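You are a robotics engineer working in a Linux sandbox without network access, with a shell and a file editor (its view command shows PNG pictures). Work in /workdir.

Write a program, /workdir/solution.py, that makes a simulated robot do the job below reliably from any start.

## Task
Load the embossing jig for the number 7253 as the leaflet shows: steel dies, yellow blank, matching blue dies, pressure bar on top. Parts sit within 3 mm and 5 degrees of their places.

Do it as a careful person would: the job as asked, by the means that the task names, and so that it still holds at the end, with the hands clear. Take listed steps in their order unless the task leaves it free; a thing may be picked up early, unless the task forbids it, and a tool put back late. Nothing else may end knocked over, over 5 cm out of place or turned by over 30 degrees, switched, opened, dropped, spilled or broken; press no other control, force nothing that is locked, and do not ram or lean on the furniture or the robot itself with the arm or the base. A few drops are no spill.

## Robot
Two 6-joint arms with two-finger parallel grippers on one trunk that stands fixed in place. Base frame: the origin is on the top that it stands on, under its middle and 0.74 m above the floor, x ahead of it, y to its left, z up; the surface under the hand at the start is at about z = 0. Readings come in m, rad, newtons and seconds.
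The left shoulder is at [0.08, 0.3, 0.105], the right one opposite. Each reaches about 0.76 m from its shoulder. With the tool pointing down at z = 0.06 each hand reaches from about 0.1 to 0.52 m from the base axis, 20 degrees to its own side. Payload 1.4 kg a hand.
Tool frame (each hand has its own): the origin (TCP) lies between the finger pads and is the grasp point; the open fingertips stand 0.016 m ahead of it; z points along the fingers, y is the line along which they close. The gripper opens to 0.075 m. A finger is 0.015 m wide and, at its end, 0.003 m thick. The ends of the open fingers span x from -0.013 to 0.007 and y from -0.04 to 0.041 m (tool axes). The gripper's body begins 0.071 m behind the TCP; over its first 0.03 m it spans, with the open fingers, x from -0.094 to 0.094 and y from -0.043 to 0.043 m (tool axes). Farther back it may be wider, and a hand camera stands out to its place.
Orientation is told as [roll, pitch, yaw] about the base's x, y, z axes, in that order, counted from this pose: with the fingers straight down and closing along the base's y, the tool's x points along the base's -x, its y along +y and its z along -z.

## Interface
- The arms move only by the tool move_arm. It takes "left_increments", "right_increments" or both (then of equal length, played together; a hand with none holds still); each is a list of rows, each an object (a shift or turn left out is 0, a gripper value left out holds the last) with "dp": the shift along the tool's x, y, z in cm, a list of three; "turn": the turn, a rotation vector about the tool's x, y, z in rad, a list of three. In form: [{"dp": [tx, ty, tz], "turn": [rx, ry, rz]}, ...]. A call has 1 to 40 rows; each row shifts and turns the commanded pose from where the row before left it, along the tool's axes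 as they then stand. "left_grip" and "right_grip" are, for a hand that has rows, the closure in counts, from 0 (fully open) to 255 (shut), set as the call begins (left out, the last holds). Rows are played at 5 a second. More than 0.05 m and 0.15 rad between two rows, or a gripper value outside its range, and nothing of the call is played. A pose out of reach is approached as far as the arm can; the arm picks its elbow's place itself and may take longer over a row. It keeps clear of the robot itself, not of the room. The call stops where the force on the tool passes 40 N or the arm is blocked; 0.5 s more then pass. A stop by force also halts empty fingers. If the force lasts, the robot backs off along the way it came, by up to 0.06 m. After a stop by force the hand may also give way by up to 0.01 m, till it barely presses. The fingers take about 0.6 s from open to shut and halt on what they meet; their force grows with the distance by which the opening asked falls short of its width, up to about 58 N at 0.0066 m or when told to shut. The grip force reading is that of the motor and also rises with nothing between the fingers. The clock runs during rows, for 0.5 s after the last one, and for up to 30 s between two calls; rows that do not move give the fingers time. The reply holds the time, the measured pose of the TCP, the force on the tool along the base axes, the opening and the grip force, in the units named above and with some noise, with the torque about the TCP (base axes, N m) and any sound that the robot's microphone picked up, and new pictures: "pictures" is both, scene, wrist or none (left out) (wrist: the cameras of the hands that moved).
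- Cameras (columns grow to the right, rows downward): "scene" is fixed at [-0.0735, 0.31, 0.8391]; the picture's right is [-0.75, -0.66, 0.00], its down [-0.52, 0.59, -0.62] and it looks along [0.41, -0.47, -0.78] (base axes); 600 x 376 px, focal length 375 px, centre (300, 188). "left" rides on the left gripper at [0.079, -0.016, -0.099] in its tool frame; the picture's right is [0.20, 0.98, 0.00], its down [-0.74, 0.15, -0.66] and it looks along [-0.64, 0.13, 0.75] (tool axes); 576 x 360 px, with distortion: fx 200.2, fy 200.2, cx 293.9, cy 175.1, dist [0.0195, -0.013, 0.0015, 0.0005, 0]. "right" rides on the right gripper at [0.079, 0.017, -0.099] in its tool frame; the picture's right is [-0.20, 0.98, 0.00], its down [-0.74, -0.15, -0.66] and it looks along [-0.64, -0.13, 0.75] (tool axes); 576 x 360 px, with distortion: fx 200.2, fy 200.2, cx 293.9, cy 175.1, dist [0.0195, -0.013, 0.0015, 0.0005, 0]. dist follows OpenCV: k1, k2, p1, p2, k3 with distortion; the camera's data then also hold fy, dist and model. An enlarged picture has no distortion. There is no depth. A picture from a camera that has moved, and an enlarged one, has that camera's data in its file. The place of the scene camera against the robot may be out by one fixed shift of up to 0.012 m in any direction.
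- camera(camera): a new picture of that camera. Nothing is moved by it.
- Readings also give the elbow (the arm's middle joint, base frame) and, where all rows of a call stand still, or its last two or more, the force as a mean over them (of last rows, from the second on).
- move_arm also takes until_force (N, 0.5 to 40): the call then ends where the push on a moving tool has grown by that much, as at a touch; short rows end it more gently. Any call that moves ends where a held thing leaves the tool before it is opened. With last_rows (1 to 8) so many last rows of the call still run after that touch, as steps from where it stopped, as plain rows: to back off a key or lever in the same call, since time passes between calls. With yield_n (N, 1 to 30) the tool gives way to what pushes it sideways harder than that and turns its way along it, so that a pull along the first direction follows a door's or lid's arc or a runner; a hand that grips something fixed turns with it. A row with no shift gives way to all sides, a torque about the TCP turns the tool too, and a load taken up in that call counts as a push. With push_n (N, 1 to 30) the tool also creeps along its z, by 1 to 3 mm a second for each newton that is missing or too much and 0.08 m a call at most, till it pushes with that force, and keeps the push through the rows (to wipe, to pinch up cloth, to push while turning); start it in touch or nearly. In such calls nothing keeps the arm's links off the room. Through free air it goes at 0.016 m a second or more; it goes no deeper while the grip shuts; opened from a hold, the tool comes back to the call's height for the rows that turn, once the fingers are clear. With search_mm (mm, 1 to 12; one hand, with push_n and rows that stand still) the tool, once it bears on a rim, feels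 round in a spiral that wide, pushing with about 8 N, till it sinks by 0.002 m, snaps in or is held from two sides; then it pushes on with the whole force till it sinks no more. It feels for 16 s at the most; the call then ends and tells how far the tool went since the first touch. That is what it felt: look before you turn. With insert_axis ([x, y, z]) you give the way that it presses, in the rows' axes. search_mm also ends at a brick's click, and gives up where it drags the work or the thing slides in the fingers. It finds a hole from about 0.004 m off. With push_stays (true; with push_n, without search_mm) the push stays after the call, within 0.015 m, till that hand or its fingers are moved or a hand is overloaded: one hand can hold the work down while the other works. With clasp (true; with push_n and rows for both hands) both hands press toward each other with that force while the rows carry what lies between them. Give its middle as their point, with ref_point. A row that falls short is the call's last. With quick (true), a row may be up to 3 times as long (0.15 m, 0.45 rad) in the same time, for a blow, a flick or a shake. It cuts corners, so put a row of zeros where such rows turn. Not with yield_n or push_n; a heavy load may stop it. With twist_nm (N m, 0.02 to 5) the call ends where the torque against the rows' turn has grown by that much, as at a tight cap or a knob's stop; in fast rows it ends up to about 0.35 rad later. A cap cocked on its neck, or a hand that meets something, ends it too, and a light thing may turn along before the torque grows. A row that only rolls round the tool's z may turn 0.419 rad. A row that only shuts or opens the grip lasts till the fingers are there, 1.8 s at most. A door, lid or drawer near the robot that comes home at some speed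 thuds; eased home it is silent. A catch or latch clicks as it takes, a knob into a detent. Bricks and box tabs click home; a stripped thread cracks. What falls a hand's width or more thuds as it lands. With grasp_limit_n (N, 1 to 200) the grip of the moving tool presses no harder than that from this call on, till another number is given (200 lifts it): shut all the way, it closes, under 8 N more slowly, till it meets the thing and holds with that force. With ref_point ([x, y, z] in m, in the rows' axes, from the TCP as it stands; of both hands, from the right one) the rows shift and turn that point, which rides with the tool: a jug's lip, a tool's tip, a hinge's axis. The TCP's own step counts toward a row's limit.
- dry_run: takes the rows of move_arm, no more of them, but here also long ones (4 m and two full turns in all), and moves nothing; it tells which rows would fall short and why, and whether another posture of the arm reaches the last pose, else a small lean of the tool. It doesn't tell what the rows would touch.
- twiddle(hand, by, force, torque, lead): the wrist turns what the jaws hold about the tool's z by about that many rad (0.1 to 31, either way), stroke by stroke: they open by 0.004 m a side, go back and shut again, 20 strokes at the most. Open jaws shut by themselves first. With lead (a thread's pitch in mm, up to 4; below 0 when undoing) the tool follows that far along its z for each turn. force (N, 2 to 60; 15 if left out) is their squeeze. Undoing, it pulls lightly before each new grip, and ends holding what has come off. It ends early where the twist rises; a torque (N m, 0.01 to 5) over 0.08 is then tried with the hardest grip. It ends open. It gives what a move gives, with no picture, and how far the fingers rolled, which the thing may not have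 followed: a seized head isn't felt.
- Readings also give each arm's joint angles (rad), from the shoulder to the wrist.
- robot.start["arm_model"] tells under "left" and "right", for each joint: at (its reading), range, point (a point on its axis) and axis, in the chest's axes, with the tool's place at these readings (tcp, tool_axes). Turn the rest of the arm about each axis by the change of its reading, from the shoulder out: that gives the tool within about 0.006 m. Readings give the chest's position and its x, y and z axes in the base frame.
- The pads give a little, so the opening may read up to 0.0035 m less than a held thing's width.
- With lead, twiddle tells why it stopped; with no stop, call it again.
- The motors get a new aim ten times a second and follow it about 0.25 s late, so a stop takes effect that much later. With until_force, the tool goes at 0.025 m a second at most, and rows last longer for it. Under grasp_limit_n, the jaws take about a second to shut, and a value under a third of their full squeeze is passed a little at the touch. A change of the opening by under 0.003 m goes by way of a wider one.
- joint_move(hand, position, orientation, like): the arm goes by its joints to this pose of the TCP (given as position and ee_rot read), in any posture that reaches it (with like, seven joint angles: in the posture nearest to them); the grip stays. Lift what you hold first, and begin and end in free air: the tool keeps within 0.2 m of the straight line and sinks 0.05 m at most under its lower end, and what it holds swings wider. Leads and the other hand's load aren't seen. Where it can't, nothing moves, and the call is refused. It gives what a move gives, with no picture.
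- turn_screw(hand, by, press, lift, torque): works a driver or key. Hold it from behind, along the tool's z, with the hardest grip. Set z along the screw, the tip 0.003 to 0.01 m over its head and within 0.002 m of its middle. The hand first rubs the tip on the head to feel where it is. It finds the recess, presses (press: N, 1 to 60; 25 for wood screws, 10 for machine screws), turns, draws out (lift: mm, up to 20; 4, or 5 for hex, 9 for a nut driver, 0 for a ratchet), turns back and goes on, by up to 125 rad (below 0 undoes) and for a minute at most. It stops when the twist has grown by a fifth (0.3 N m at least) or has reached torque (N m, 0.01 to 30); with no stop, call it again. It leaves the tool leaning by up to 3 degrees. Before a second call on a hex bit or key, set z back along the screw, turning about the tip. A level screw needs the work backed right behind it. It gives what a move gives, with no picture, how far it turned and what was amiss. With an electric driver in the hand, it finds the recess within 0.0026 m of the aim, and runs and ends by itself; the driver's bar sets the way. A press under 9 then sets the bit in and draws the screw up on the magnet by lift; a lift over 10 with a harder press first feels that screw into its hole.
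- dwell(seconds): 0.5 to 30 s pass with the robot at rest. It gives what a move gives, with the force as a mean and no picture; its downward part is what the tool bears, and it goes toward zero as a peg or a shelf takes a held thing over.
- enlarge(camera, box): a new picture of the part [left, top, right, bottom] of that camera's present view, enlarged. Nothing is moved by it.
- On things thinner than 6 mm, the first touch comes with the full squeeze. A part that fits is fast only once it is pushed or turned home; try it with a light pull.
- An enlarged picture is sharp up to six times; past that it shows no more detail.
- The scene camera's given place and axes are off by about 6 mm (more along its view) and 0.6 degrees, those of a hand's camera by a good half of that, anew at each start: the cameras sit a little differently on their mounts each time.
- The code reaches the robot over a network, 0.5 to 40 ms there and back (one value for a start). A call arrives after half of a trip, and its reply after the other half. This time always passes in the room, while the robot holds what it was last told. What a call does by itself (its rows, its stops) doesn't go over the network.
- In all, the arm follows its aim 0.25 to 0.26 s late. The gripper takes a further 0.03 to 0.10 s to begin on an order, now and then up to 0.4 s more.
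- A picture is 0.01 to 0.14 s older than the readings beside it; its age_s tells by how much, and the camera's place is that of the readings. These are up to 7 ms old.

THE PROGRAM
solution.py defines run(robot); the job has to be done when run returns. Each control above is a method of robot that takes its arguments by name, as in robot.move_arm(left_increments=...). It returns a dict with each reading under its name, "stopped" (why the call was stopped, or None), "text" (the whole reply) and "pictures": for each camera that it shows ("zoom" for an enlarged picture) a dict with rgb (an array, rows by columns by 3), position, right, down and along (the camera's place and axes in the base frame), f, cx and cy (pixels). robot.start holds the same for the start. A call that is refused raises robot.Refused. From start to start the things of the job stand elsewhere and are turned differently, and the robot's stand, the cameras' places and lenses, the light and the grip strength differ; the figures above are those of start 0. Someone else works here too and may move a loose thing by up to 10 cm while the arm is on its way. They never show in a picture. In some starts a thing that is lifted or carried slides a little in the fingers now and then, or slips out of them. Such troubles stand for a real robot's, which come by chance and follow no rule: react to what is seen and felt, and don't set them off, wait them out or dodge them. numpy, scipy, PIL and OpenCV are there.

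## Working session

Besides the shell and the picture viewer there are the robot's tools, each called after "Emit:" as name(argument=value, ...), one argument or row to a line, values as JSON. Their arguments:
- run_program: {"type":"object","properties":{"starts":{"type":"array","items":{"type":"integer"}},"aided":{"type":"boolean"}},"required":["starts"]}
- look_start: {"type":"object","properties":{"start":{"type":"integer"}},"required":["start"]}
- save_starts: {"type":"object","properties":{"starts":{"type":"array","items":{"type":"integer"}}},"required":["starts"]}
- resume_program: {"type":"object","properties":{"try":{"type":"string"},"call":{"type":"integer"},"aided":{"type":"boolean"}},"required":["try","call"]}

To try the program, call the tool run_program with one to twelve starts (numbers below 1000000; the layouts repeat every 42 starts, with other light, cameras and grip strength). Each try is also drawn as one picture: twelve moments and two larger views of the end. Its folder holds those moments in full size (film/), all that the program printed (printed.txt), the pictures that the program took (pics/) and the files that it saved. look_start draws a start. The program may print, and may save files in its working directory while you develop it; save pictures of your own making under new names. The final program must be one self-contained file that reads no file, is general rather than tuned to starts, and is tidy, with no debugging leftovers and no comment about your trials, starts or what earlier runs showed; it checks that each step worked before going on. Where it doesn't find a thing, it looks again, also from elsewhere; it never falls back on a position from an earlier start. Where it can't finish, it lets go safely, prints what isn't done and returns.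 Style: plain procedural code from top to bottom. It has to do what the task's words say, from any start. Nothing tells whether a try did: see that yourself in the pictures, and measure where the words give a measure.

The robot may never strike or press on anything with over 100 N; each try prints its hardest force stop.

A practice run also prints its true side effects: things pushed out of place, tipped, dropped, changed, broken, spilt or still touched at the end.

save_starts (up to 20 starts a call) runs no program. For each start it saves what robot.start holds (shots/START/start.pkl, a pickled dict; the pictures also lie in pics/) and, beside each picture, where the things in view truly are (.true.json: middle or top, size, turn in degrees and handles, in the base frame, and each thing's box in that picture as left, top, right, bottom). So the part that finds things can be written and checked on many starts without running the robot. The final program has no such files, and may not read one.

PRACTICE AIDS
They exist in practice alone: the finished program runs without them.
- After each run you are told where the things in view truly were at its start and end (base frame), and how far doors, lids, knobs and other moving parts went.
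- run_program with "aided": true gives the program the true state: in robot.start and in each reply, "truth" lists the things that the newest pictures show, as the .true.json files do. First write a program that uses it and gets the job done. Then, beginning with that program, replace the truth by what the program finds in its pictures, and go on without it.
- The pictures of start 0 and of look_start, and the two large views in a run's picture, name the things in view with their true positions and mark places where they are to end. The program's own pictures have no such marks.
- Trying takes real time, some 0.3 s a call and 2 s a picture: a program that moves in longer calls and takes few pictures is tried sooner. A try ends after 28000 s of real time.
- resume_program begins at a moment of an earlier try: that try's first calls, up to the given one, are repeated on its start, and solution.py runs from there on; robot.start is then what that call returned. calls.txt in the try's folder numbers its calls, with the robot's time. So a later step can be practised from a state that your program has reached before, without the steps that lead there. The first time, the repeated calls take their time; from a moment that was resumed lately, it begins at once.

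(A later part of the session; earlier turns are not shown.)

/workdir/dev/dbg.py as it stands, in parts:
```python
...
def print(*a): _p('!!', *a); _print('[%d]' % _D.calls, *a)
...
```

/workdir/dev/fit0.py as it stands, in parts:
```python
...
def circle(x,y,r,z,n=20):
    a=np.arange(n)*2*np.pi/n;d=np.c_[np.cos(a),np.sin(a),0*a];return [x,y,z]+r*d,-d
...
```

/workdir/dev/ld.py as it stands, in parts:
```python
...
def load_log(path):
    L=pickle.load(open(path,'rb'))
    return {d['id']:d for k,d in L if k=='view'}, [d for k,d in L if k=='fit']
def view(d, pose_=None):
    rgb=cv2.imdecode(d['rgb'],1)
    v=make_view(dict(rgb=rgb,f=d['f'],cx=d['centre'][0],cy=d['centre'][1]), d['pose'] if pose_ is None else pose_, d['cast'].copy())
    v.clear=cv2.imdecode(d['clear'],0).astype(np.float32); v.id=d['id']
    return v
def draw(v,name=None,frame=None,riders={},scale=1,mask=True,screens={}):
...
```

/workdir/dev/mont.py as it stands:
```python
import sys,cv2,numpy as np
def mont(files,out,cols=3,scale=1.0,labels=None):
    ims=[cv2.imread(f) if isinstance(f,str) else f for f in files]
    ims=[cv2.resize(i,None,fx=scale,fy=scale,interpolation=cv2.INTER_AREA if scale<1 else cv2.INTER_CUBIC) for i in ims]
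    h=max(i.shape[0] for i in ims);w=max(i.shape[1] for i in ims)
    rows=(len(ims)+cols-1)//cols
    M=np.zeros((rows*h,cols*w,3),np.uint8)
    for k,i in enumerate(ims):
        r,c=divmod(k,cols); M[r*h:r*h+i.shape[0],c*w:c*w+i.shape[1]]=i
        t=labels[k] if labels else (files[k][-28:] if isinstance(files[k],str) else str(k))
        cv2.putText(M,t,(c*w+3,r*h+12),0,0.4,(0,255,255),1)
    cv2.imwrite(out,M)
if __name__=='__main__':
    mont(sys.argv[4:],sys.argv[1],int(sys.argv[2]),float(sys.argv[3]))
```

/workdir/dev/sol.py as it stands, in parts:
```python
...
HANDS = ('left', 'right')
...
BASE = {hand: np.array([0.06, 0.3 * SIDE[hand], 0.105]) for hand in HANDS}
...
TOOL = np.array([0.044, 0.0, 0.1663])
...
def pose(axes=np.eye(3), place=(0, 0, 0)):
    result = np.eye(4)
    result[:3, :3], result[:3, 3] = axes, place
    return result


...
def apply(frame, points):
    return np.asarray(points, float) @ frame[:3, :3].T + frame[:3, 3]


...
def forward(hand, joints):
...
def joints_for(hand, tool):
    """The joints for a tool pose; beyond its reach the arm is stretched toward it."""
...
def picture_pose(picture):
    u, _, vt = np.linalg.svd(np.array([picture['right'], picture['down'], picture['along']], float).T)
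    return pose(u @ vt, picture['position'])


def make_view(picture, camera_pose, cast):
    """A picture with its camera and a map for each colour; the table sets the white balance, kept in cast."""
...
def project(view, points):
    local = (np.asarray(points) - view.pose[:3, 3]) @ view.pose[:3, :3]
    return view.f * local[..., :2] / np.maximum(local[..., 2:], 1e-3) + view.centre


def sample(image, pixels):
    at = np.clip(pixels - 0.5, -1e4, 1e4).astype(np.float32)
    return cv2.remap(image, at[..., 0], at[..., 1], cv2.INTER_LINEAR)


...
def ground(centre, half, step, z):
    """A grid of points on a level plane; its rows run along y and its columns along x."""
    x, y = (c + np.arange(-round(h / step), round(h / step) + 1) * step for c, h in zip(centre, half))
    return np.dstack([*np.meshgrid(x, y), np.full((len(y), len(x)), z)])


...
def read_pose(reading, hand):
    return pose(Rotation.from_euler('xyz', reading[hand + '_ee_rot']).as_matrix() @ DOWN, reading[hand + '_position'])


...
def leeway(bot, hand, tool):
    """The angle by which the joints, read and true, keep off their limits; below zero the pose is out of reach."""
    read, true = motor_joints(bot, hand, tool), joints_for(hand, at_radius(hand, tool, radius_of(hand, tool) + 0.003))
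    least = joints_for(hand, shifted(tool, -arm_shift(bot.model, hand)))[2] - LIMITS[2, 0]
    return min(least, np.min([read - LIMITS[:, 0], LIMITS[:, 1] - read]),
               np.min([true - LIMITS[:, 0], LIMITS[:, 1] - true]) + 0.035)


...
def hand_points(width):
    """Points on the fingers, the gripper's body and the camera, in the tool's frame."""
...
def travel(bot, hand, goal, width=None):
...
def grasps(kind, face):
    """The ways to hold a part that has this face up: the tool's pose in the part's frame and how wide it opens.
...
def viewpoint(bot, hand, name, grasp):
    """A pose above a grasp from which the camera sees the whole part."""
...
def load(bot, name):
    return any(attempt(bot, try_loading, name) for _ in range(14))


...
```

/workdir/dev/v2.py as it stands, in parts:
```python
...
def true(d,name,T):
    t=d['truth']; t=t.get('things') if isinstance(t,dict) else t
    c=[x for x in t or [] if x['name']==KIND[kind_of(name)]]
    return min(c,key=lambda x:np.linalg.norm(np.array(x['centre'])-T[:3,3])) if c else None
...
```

View /workdir/dev/o1.png

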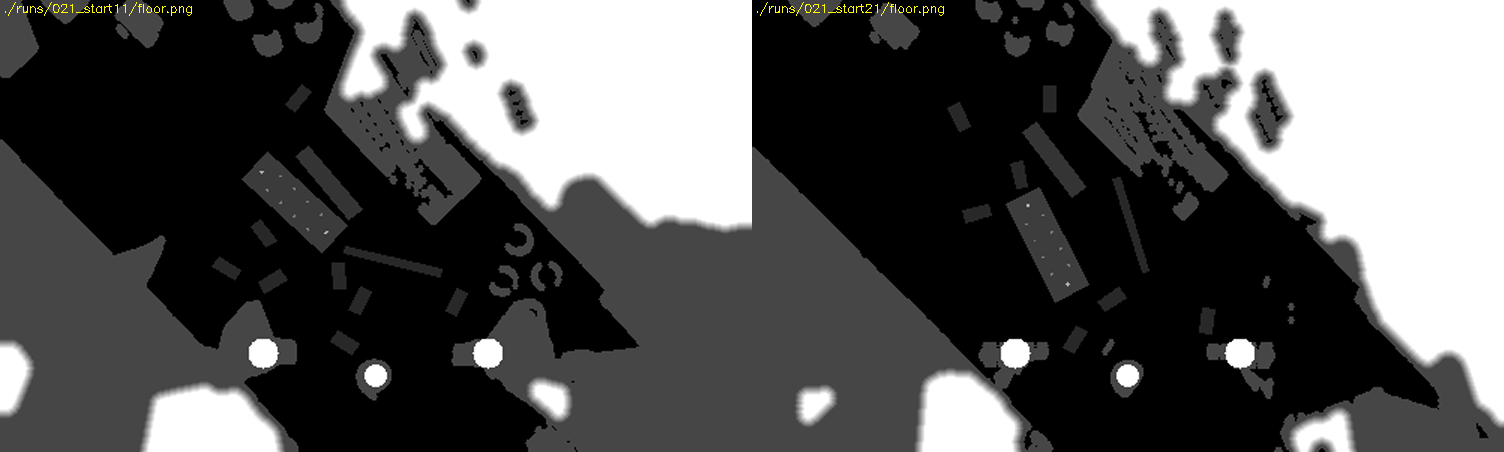

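```bash
cd /workdir/dev; cat > z2.py <<'EOF'
from ld import *
from mont import mont
import sys,glob,json
ims=[];lab=[]
for s in sys.argv[1:]:
    V,F=load_log(f'../runs/{s}/log.pkl')
    wide=[d for d in V.values() if abs(d['f']-200)<25 and d['camera']!='scene' and d['id']>47 and d['id']<90]
    print(s,[d['id'] for d in wide])
    for d in wide[2:7:3]:
        v=view(d); ims+= [draw(v), (np.dstack([v.maps['white'],v.maps['grey'],v.maps['table']])*255).astype(np.uint8)]; lab+=[f"{s} {d['id']}",'']
mont(ims,'o1.png',4,0.75,lab)
EOF
python z2.py 021_start21 021_start11; python - <<'EOF'
import glob,json
seen={}
for f in glob.glob(f'/workdir/shots/21/pics/*true.json'):
    t=json.load(open(f)); t=t.get('things') if isinstance(t,dict) else t
    for x in t: seen[tuple(x['centre'])]=(x['name'],x['yaw'])
print([ (k,v) for k,v in seen.items() if 'nylon' in v[0] or 'leaf' in v[0]])
EOF
```

```text
021_start21 [48, 55, 60, 64, 69, 72, 74, 76, 81, 83, 85, 88]
021_start11 [50, 59, 63, 66, 69, 71, 73, 75]
[((0.075, 0.049, 0.007), ('nylon die', -124.0)), ((0.145, -0.211, 0.007), ('nylon die', 83.0)), ((0.208, 0.04, 0.007), ('nylon die', 33.0)), ((0.1, 0.139, 0.007), ('nylon die', 59.0))]
```

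View /workdir/dev/o1.png

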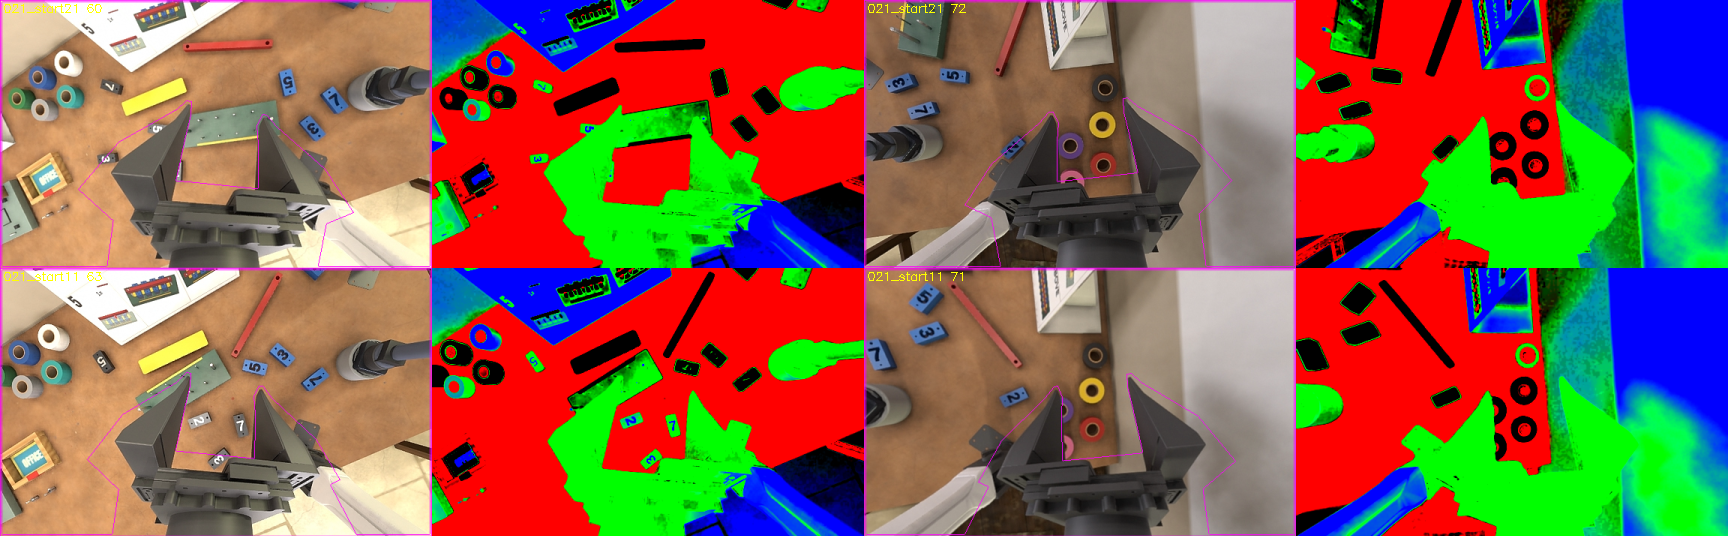

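```bash
cd /workdir/runs; awk -F'[][ ]+' '$2>=505 && $2<=700' 021_start17/dbg.txt | grep -v "both\| held" | cut -c1-210 | head -60
```

```text
[521  807] SEATED blue 5 [0.1 0.3 0.7] r[ 1.2 -0.2] y0.3 q0.81 jig [332.3 272.3   4.4] r[0.  0.2] y116.9 TRUE[339 276 z0 y118 t0]
[521  807] === LOAD blue 3 call 521
[522  808] dry left hand would fall short: row 20 (row 20: the arm would meet the robot's body; short by 0.027 m and 0.0 rad; no clear posture reaches the last pose from here; it does with the tool turned by [0
[524  811] GRASP blue 3 right cost 0.0 span 32 z-axis [   0.    0. -100.] at [ 79.5 123.1   0. ] r[-0.  0.] y-134.8
[525  812] MOVE stopped in row 7 (right hand): the arm was blocked; the commanded pose is now the measured one ['stopped in row 7 (right hand): the arm was blocked; the commanded pose is now the measured one']
[525  812] !! The right arm was stopped: stopped in row 7 (right hand): the arm was blocked; the commanded pose is now the measured one.
[527  815] dry left hand would fall short: row 20 (row 20: the arm would meet the robot's body; short by 0.029 m and 0.087 rad; no clear posture reaches the last pose from here; it does with the tool turned by 
[528  815] GRASP blue 3 right cost 0.4 span 32 z-axis [ -0.  -17.4 -98.5] at [ 79.5 123.1   0. ] r[-0.  0.] y-134.8
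[529  816] MOVE stopped in row 7 (right hand): the arm was blocked; the commanded pose is now the measured one ['stopped in row 7 (right hand): the arm was blocked; the commanded pose is now the measured one']
[529  816] !! The right arm was stopped: stopped in row 7 (right hand): the arm was blocked; the commanded pose is now the measured one.
[531  819] dry left hand would fall short: row 20 (row 20: the arm would meet the robot's body; short by 0.029 m and 0.087 rad; no clear posture reaches the last pose from here; it does with the tool turned by 
[532  819] dry right hand would fall short: row 20 (row 20: the arm would meet the robot's body; short by 0.004 m and 0.0 rad; no clear posture reaches the last pose from here; it does with the tool turned by [
[533  819] GRASP blue 3 left cost 0.0 span 32 z-axis [   0.    0. -100.] at [ 79.5 123.1   0. ] r[-0.  0.] y-134.8
[535  824]  sight [ 69.  128.1   2.1] r[-0.  0.] y-135.4 TRUE[76 121 z0 y-135 t0] tool [-5.1  8.5 58. ] q0.91
[541  829]  sight [ 69.  127.7   1.3] r[-0.  0.] y-135.4 TRUE[76 121 z0 y-135 t0] tool [-0.  -2.3 37.4] q0.72
[546  833]  sight [ 69.9 127.5   1.3] r[-0.  0.] y-135.1 TRUE[76 121 z0 y-135 t0] tool [ 0.4 -2.5 20.1] q0.68
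[561  863]  aside
[562  865] GRASP blue 3 left cost 0.0 span 32 z-axis [   0.    0. -100.] at [168.9 118.    0. ] r[-0. -0.] y-30.1
[564  870]  sight [176.6 132.3   1.1] r[-0. -0.] y-30.2 TRUE[173 124 z0 y-29 t0] tool [  0.9 -14.3  56.8] q0.78
[569  874]  sight [177.1 132.4   0.6] r[-0. -0.] y-29.8 TRUE[173 124 z0 y-29 t0] tool [-0.1  1.2 38.3] q0.68
[574  878]  sight [176.3 132.    0.5] r[-0. -0.] y-30.0 TRUE[173 124 z0 y-29 t0] tool [ 1.5  2.5 19.2] q0.72
[598  929] SEATED blue 3 [-0.   0.1  0.7] r[ 0.8 -0.3] y0.2 q0.81 jig [331.7 273.4   4.3] r[0.1 0.2] y117.0 TRUE[339 276 z0 y118 t0]
[598  929] === LOAD bar call 598
[600  933] GRASP bar right cost 0.4 span 18 z-axis [ -0.  -17.4 -98.5] at [ 320.3 -135.     0. ] r[ 0. -0.] y121.9
[602  938]  sight [ 319.5 -120.2    2.4] r[-0. -0.] y122.6 TRUE[328 -123 z0 y-147 t0] tool [-13.2 115.1  86.5] q0.81
[604  942]  sight [ 322.1 -119.3    0.1] r[-0. -0.] y122.8 TRUE[328 -123 z0 y-147 t0] tool [-2.6  3.1 53.6] q1.00
[609  946]  sight [ 322.7 -118.9   -0.3] r[-0. -0.] y122.7 TRUE[328 -123 z0 y-147 t0] tool [ 0.2  0.4 37.7] q1.00
[614  950]  sight [ 323.3 -118.9   -0.1] r[-0. -0.] y122.6 TRUE[328 -123 z0 y-147 t0] tool [ 0.6  0.  19.1] q1.00
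[633  980]  aside
[634  983] MOVE stopped in row 17 (right hand): the arm was blocked; the commanded pose is now the measured one ['stopped in row 17 (right hand): the arm was blocked; the commanded pose is now the measured one'
[634  983] !! The right arm was stopped: stopped in row 17 (right hand): the arm was blocked; the commanded pose is now the measured one.
[635  985] MOVE stopped in row 7 (right hand): the arm was blocked; the commanded pose is now the measured one ['stopped in row 7 (right hand): the arm was blocked; the commanded pose is now the measured one']
[635  985] !! The right arm was stopped: stopped in row 7 (right hand): the arm was blocked; the commanded pose is now the measured one.
[636  986] MOVE stopped in row 7 (right hand): the arm was blocked; the commanded pose is now the measured one ['stopped in row 7 (right hand): the arm was blocked; the commanded pose is now the measured one']
[636  986] !! The right arm was stopped: stopped in row 7 (right hand): the arm was blocked; the commanded pose is now the measured one.
[637  987] MOVE stopped in row 5 (right hand): the arm was blocked; the commanded pose is now the measured one ['stopped in row 5 (right hand): the arm was blocked; the commanded pose is now the measured one']
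[637  987] !! The right arm was stopped: stopped in row 5 (right hand): the arm was blocked; the commanded pose is now the measured one.
[638  989] MOVE stopped in row 5 (right hand): the arm was blocked; the commanded pose is now the measured one ['stopped in row 5 (right hand): the arm was blocked; the commanded pose is now the measured one']
[638  989] !! The right arm was stopped: stopped in row 5 (right hand): the arm was blocked; the commanded pose is now the measured one.
[640  991] GRASP bar left cost 0.4 span 18 z-axis [  0.   17.4 -98.5] at [320.6 -89.4   0. ] r[-0. -0.] y-179.8
[642  997]  sight [318.3 -84.3   0.6] r[-0. -0.] y179.5 TRUE[321 -91 z0 y-90 t0] tool [  -7.2 -103.7   87.5] q0.88
[644 1000]  sight [319.9 -83.    2.2] r[-0. -0.] y179.6 TRUE[321 -91 z0 y-90 t0] tool [-0.2  3.7 52.1] q1.00
[648 1004]  sight [320.  -83.2   3. ] r[-0. -0.] y179.6 TRUE[321 -91 z0 y-90 t0] tool [ 0.1 -0.5 36. ] q1.00
[653 1007]  sight [319.9 -83.4   2.6] r[-0. -0.] y179.6 TRUE[321 -91 z0 y-90 t0] tool [-0.2  0.5 19.3] q1.00
```

```bash
cd /workdir/dev; cat > z3.py <<'EOF'
from ld import *
import sys
L=pickle.load(open(f'../runs/{sys.argv[1]}/log.pkl','rb'))
rs=[tuple(map(int,a.split('-'))) for a in sys.argv[2:]]
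for k,d in L:
    if k=='move' and any(a<=d['id']<=b for a,b in rs):
        print(d['id'],d['hand'][0],d['by'][:8],d['rows'],'q',np.degrees(d['q']),'cmd-q',np.degrees(d['cmd']-d['q']),'F',np.round(d['F']),'p',np.round(1000*forward(d['hand'],d['q'])[:3,3]),'w%.1f t%.0f'%(1000*d['w'],d['t']))
EOF
python z3.py 021_start17 516-533 630-641; python z3.py 021_start17 1-530 | grep " r " | tail -8; cat ../runs/021_start17/calls.txt | sed -n '634p'; ls ../runs/021_start17/film
```

```text
517 l let_go 2 q [  4.1   6.4 112.4  60.1  -3.2  23.7] cmd-q [-0.3 -0.1  0.6  0.   0.2  0.5] F [2. 0. 4.] p [319. 292.  62.] w30.9 t601
518 l let_go 5 q [  4.2   6.4 112.4  60.1  -3.3  23.6] cmd-q [-0.4 -0.   0.5  0.   0.3  0.6] F [ 0. -1.  0.] p [319. 292.  62.] w38.0 t603
519 l lift 8 q [  4.2   5.2 105.8  68.1  -3.3  23.7] cmd-q [-0.3 -1.2 -0.4  0.5  0.2  0.5] F [-1.  1. -1.] p [319. 292.  96.] w38.0 t605
523 l travel 20 q [65.3 -8.5 93.7 76.6 -3.  -1.1] cmd-q [ 0.1 -0.5 -1.3  1.3 -0.2 -0.2] F [ 1.  0. -1.] p [173. 527. 204.] w38.0 t611
525 r travel 42 q [-54.9  -6.2  92.3  76.3   0.6   3.3] cmd-q [0. 0. 0. 0. 0. 0.] F [-0.  1. -0.] p [ 210. -515.  202.] w52.0 t613
526 r travel 9 q [-64.   -8.3  94.   75.8   0.7   0.1] cmd-q [-0.4 -0.4  0.2  0.   0.3 -0.1] F [ 2. -1.  1.] p [ 174. -530.  203.] w52.0 t616
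529 r travel 41 q [-55.8  -6.3  93.2  75.4   1.2   2.6] cmd-q [0. 0. 0. 0. 0. 0.] F [-0.  0. -0.] p [ 209. -517.  198.] w52.0 t618
530 r travel 9 q [-64.1  -7.9  93.1  76.3   1.1   0.1] cmd-q [-0.4 -0.7  0.8  0.2  0.1 -0.1] F [ 1. -1.  1.] p [ 175. -530.  205.] w52.0 t621
630 r sink 7 q [ 40.   15.2 109.9  46.4   8.8  48.8] cmd-q [-0.1  0.7  1.4 -3.4 -0.4  0. ] F [0. 1. 8.] p [319. -92.  23.] w17.7 t744
631 r let_go 2 q [ 39.9  15.2 109.7  46.6   8.8  48.8] cmd-q [ 0.1 -0.4 -0.2 -0.8 -0.3  0.1] F [ 0.  1. -1.] p [319. -93.  24.] w17.7 t745
632 r let_go 5 q [ 39.9  15.1 109.8  46.5   9.   48.9] cmd-q [ 0.1 -0.4 -0.3 -0.8 -0.5  0.1] F [-0. -1.  1.] p [319. -93.  24.] w33.9 t747
633 r lift 8 q [ 39.9  11.9 104.3  53.4   8.6  48.9] cmd-q [ 0.  -0.6 -1.   0.7  0.   0.2] F [-1.  0. -0.] p [323. -90.  64.] w33.9 t749
634 r travel 31 q [-14.9   1.   97.8  66.7   4.9  24.5] cmd-q [0. 0. 0. 0. 0. 0.] F [-1.  0.  0.] p [ 346. -380.  147.] w33.9 t753
635 r travel 19 q [-19.4  -1.5  97.   70.4   4.1  21.7] cmd-q [0. 0. 0. 0. 0. 0.] F [-1.  1.  0.] p [ 325. -398.  161.] w33.9 t755
636 r travel 18 q [-25.8  -4.3  95.9  74.    3.   18.3] cmd-q [0. 0. 0. 0. 0. 0.] F [-0. -0. -0.] p [ 298. -420.  178.] w33.9 t757
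637 r travel 16 q [-28.   -5.   95.3  74.3   2.8  17.4] cmd-q [0. 0. 0. 0. 0. 0.] F [-2.  2. -1.] p [ 292. -429.  183.] w33.9 t759
638 r travel 16 q [-31.   -5.7  94.8  74.7   2.5  15.6] cmd-q [0. 0. 0. 0. 0. 0.] F [-0.  0.  0.] p [ 284. -440.  189.] w33.9 t760
639 r travel 15 q [-63.8  -8.7  93.1  76.4   1.1   0.8] cmd-q [-0.5 -0.3 -0.6  0.2 -0.1 -0.3] F [-1.  0. -1.] p [ 175. -528.  208.] w33.9 t764
641 l travel 32 q [-47.3  24.6  81.1  65.1 -10.2 -40.4] cmd-q [-1.3  0.2 -1.7  1.3  0.7  0.1] F [-0.  1. -1.] p [322.  14.  92.] w37.6 t771
78 r swing_to 7 q [-38.2 -16.7  96.5  83.6  35.9 -89.7] cmd-q [ 0.6 -0.3  0.1 -0.8  0.5 -0.3] F [-1.  1. -2.] p [ 320. -336.  285.] w75.2 t127
80 r swing_to 7 q [ -6.4 -17.5  97.3  83.3  36.4 -89.2] cmd-q [ 0.9 -0.6  0.5 -1.  -0.5 -1. ] F [ 0. -0.  1.] p [ 297. -192.  285.] w75.2 t129
82 r swing_to 7 q [ 26.1 -17.   96.7  82.9  35.9 -90.5] cmd-q [ 0.5  0.  -0.1 -0.8 -0.6 -0.2] F [-0. -1. -1.] p [206. -80. 286.] w75.2 t131
84 r travel 27 q [-63.7  -8.8  94.2  75.8   1.   -0. ] cmd-q [-0.2  0.4 -0.4 -0.3 -0.4  0.2] F [-0.  1.  1.] p [ 175. -527.  204.] w75.2 t138
525 r travel 42 q [-54.9  -6.2  92.3  76.3   0.6   3.3] cmd-q [0. 0. 0. 0. 0. 0.] F [-0.  1. -0.] p [ 210. -515.  202.] w52.0 t613
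526 r travel 9 q [-64.   -8.3  94.   75.8   0.7   0.1] cmd-q [-0.4 -0.4  0.2  0.   0.3 -0.1] F [ 2. -1.  1.] p [ 174. -530.  203.] w52.0 t616
529 r travel 41 q [-55.8  -6.3  93.2  75.4   1.2   2.6] cmd-q [0. 0. 0. 0. 0. 0.] F [-0.  0. -0.] p [ 209. -517.  198.] w52.0 t618
530 r travel 9 q [-64.1  -7.9  93.1  76.3   1.1   0.1] cmd-q [-0.4 -0.7  0.8  0.2  0.1 -0.1] F [ 1. -1.  1.] p [ 175. -530.  205.] w52.0 t621
634 753.2 s move_arm
00_0s.png
01_41s.png
02_69s.png
03_111s.png
04_162s.png
05_229s.png
06_283s.png
07_391s.png
08_538s.png
09_698s.png
10_775s.png
11_878s.png
```

```bash
cd /workdir/runs; grep -c "was blocked" */printed.txt | grep -v ":0"; grep "calib\|mount" 021_start17/dbg.txt 020_start17/dbg.txt; cd ../dev; python - <<'EOF'
from ld import *
d,_=pickle.load(open('../runs/021_start17/state_blue3.pkl','rb')); bot=SimpleNamespace(**d); bot.tried=[]
import sol
class R:
    def dry_run(s,**k): return {'text':''}
    def move_arm(s,**k):
        rows=[v for kk,v in k.items() if 'increments' in kk][0]
        for r in rows[:12]: print(np.round(r.get('dp',0),2),np.round(np.degrees(r.get('turn',0)),1))
        raise SystemExit
bot.robot=R(); sol.park=lambda *a:None
g=[g for g in grasps('blue',3) if g.cost<0.02]
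for gg in g:
    v=viewpoint(bot,'right','blue 3',gg)
    if leeway(bot,'right',v)>0: print(np.degrees(joints_for('right',v))); travel(bot,'right',v,gg.wide)
EOF
```

```text
020_start0/printed.txt:1
021_start17/printed.txt:7
021_start17/dbg.txt:[ 15   25] mount left [ 80.5 -16.8 -99.2]
021_start17/dbg.txt:[ 23   40] mount right [ 79.5  15.  -99.3]
021_start17/dbg.txt:[ 40   76] calib left [-0.1 -0.2  0.7  1.   2.9  0.3  0.8 -0.2] [10.5  2.1 -3.8] [347.2 293.5   5.8] r[ 0.6 -0.3] y118.5
021_start17/dbg.txt:[ 54  107] calib right [-0.4  0.7  1.2 -0.4 -0.7  1.4  0.8 -0.2] [3.8 8.7 5.7] [342.6 284.9   4.1] r[ 0.4 -0.3] y117.4
020_start17/dbg.txt:[  5   10] mount left [ 72.8 -16.  -98.7]
020_start17/dbg.txt:[ 13   26] mount right [ 79.5  15.  -99.2]
020_start17/dbg.txt:[ 30   60] calib left [-0.2 -1.  -0.2  3.   2.3 -0.4  1.1 -0.2] [11.   6.4 -5.8] [335.5 294.1   2.8] r[1.  0.6] y117.5
020_start17/dbg.txt:[ 44   90] calib right [-0.1  0.6  1.  -0.2 -0.7  1.3  0.8 -0.2] [2.3 8.  4.4] [337.9 286.2   3.4] r[ 0.6 -0.4] y117.7
[91.3 43.2 60.2 76.6  0.  43.9]
[-0.3 -0.1  0. ] [ 0.4 -0.6 -0.1]
[0. 0. 0.] [0. 0. 0.]
[-0.2  1.1  0.2] [-0.8  0.4 -2.9]
[-0.3  2.   0.3] [-1.5  0.6 -5.6]
[-0.4  2.   0.3] [-1.5  0.6 -5.6]
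[-0.5  2.   0.3] [-1.5  0.5 -5.6]
[-0.5  2.1  0.3] [-1.4  0.4 -5.6]
[-0.6  2.1  0.3] [-1.4  0.4 -5.6]
[-0.7  2.1  0.4] [-1.3  0.3 -5.6]
[-0.7  2.2  0.4] [-1.3  0.3 -5.6]
[-0.8  2.2  0.4] [-1.3  0.3 -5.7]
[-0.8  2.2  0.4] [-1.2  0.3 -5.7]
```

```bash
cd /workdir/dev; grep -B3 -A3 "was blocked" ../runs/020_start0/dbg.txt | cut -c1-160 | head -12; python mont.py o1.png 3 1.0 ../runs/021_start17/floor.png ../runs/021_start17/film/{00,10}_*.png
```

```text
[357  549] SEATED blank [-0.4 -0.4  0.7] r[-0.1 -1.1] y0.2 q0.99 jig [ 252.3 -107.7    6.1] r[-0.1  0.1] y-139.7 TRUE[249 -104 z0 y-140 t0]
[357  549] === LOAD blue 7 call 357
[360  557] GRASP blue 7 right cost 2.0 span 68 z-axis [   0.    0. -100.] at [ 171.7 -339.6    0. ] r[-0.  0.] y46.0
[361  561] MOVE stopped in row 32 (right hand): the arm was blocked (arm near the robot's body); the commanded pose is now the measured one ["stopped in row 32 
[361  561] !! The right arm was stopped: stopped in row 32 (right hand): the arm was blocked (arm near the robot's body); the commanded pose is now the measured
[363  564] dry right hand would fall short: row 20 (row 20: the arm would meet the robot's body; short by 0.079 m and 0.0 rad; no clear posture reaches the last
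[364  564] GRASP blue 7 right cost 2.2 span 68 z-axis [-17.4   0.  -98.5] at [ 171.7 -339.6    0. ] r[-0.  0.] y46.0
[366  567]  sight [ 185.3 -331.5    1. ] r[-0.  0.] y47.0 TRUE[187 -326 z0 y47 t0] tool [-15.7   3.3  60.1] q0.70
```

View /workdir/dev/o1.png

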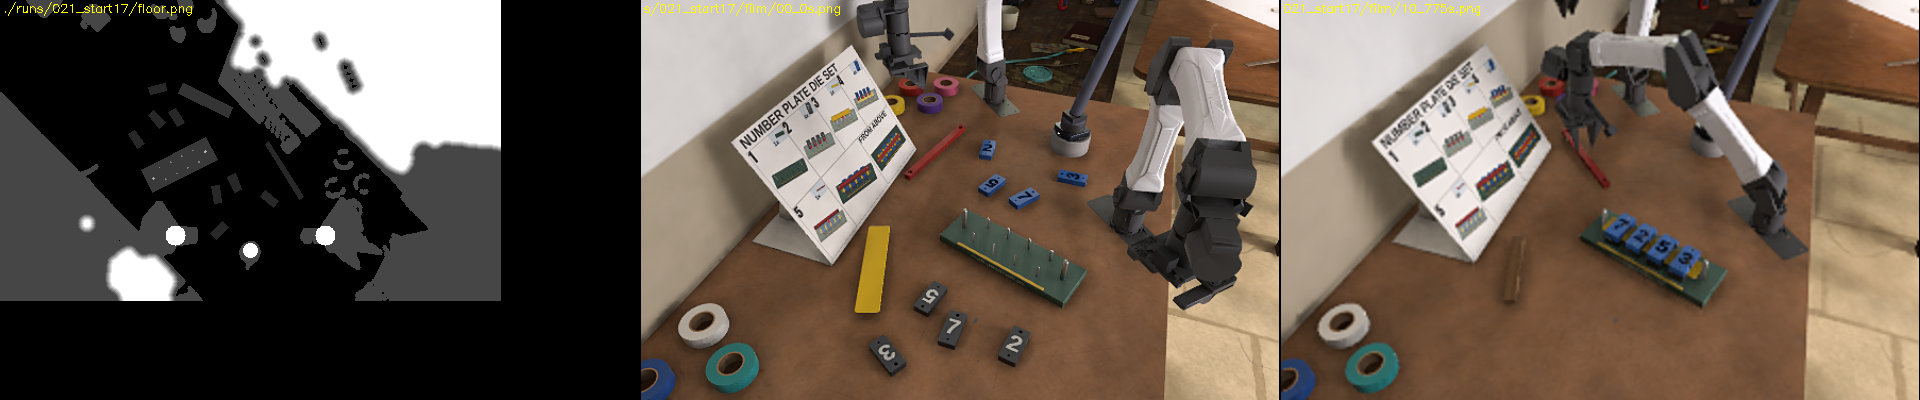

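```bash
cd /workdir/dev; python - <<'EOF'
import pickle,numpy as np
from sol import *
from mont import mont
np.set_printoptions(precision=2,suppress=True,linewidth=150)
ims=[];lab=[]
for s in range(32):
    st=pickle.load(open(f'../shots/{s}/start.pkl','rb'))
    print(s,*[np.array(st[h+'_joint angles'])[[0,1,3]] for h in HANDS],end=' | ' if s%2==0 else '\n')
    p=st['pictures']['scene']; v=make_view(p,picture_pose(p),np.zeros(2))
    G=ground((0.4,0),(0.6,1.0),0.008,0)
    im=sample(v.rgb,project(v,G))[...,::-1].astype(np.uint8).transpose(1,0,2)[::-1,::-1].copy()
    for b in BASE.values(): cv2.circle(im,(int((1-b[1])/0.008),int((1-b[0])/0.008)),int(0.3/0.008),(0,0,255),1)
    ims.append(im); lab.append(str(s))
mont(ims,'o1.png',7,1.0,lab)
EOF
```

```text
0 [0.01 0.43 1.28] [-0.94  0.05  1.78] | 1 [0.01 0.43 1.32] [0.01 0.45 1.28]
2 [0.01 0.43 1.29] [0.01 0.45 1.28] | 3 [0.01 0.44 1.28] [0.01 0.45 1.28]
4 [0.01 0.43 1.33] [0.01 0.45 1.28] | 5 [0.01 0.43 1.31] [0.01 0.44 1.28]
6 [0.01 0.44 1.28] [0.01 0.44 1.29] | 7 [0.01 0.44 1.28] [0.01 0.45 1.28]
8 [0.01 0.44 1.25] [0.01 0.44 1.28] | 9 [0.01 0.43 1.33] [0.01 0.45 1.28]
10 [0.01 0.43 1.36] [0.01 0.07 1.75] | 11 [0.01 0.43 1.36] [0.01 0.07 1.75]
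12 [0.01 0.43 1.31] [0.01 0.45 1.28] | 13 [0.01 0.43 1.34] [0.01 0.45 1.28]
14 [0.01 0.43 1.29] [0.01 0.45 1.28] | 15 [0.01 0.43 1.32] [0.01 0.44 1.29]
16 [0.19 0.06 1.76] [0.01 0.44 1.29] | 17 [-1.02  0.03  1.79] [0.01 0.07 1.75]
18 [0.01 0.43 1.33] [0.01 0.44 1.28] | 19 [0.01 0.43 1.32] [0.01 0.45 1.28]
20 [0.01 0.44 1.28] [0.01 0.45 1.28] | 21 [0.01 0.44 1.28] [0.01 0.07 1.75]
22 [0.01 0.43 1.35] [0.01 0.43 1.28] | 23 [0.01 0.43 1.34] [0.01 0.45 1.28]
24 [0.01 0.44 1.28] [0.01 0.45 1.28] | 25 [0.01 0.43 1.28] [0.01 0.44 1.29]
26 [0.01 0.07 1.72] [0.01 0.44 1.28] | 27 [0.01 0.43 1.28] [0.01 0.07 1.75]
28 [0.01 0.44 1.28] [0.01 0.45 1.29] | 29 [0.01 0.43 1.37] [0.01 0.45 1.28]
30 [0.01 0.43 1.34] [0.01 0.44 1.27] | 31 [0.01 0.43 1.32] [0.01 0.45 1.28]
```

View /workdir/dev/o1.png

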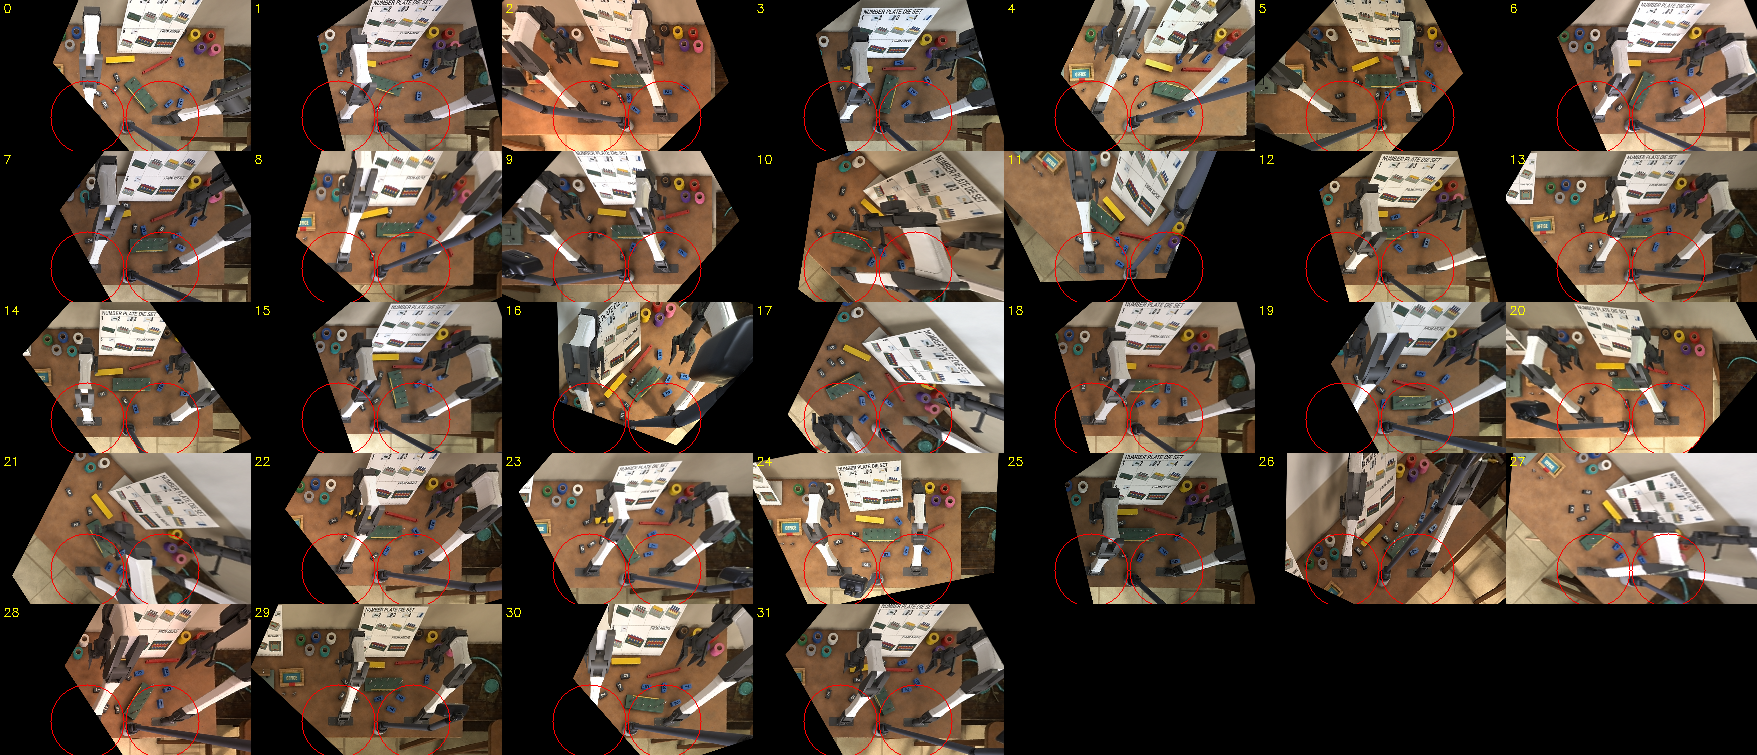

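```bash
cd /workdir/dev; cat > z4.py <<'EOF'
import pickle,numpy as np
from sol import *
from mont import mont
ims=[];lab=[]
for s,h in ((5,'left'),(2,'left'),(1,'right'),(14,'left'),(24,'right'),(9,'left'),(12,'right'),(17,'left')):
    st=pickle.load(open(f'../shots/{s}/start.pkl','rb'))
    p=st['pictures']['scene']; v=make_view(p,picture_pose(p),np.zeros(2))
    T=read_pose(st,h); q=joints_for(h,T); W=forward(h,q*[1,1,1,1,0,0])@pose(place=-TOOL)
    box=np.array(list(product((-0.1,0.03),(-0.033,0.033),(-0.105,0.03))))
    c=project(v,apply(W,[0,0,0.03])); k=4; half=55
    im=cv2.resize(cv2.getRectSubPix(v.rgb[...,::-1].astype(np.uint8),(2*half,2*half),tuple(c-0.5)),None,fx=k,fy=k,interpolation=cv2.INTER_CUBIC)
    im=np.clip((im/255.)**0.55*255,0,255).astype(np.uint8)
    P=((project(v,apply(W,box))-c+half)*k).astype(int)
    for i,j in product(range(8),repeat=2):
        if bin(i^j).count('1')==1: cv2.line(im,tuple(P[i]),tuple(P[j]),(0,255,0),1)
    for pt in ((project(v,apply(T,hand_points(0.075)))-c+half)*k).astype(int): cv2.circle(im,tuple(pt),1,(0,0,255),-1)
    ims.append(im); lab.append(f'{s} {h}')
mont(ims,'o1.png',4,1.0,lab)
EOF
python z4.py
```

```text
(no output)
```

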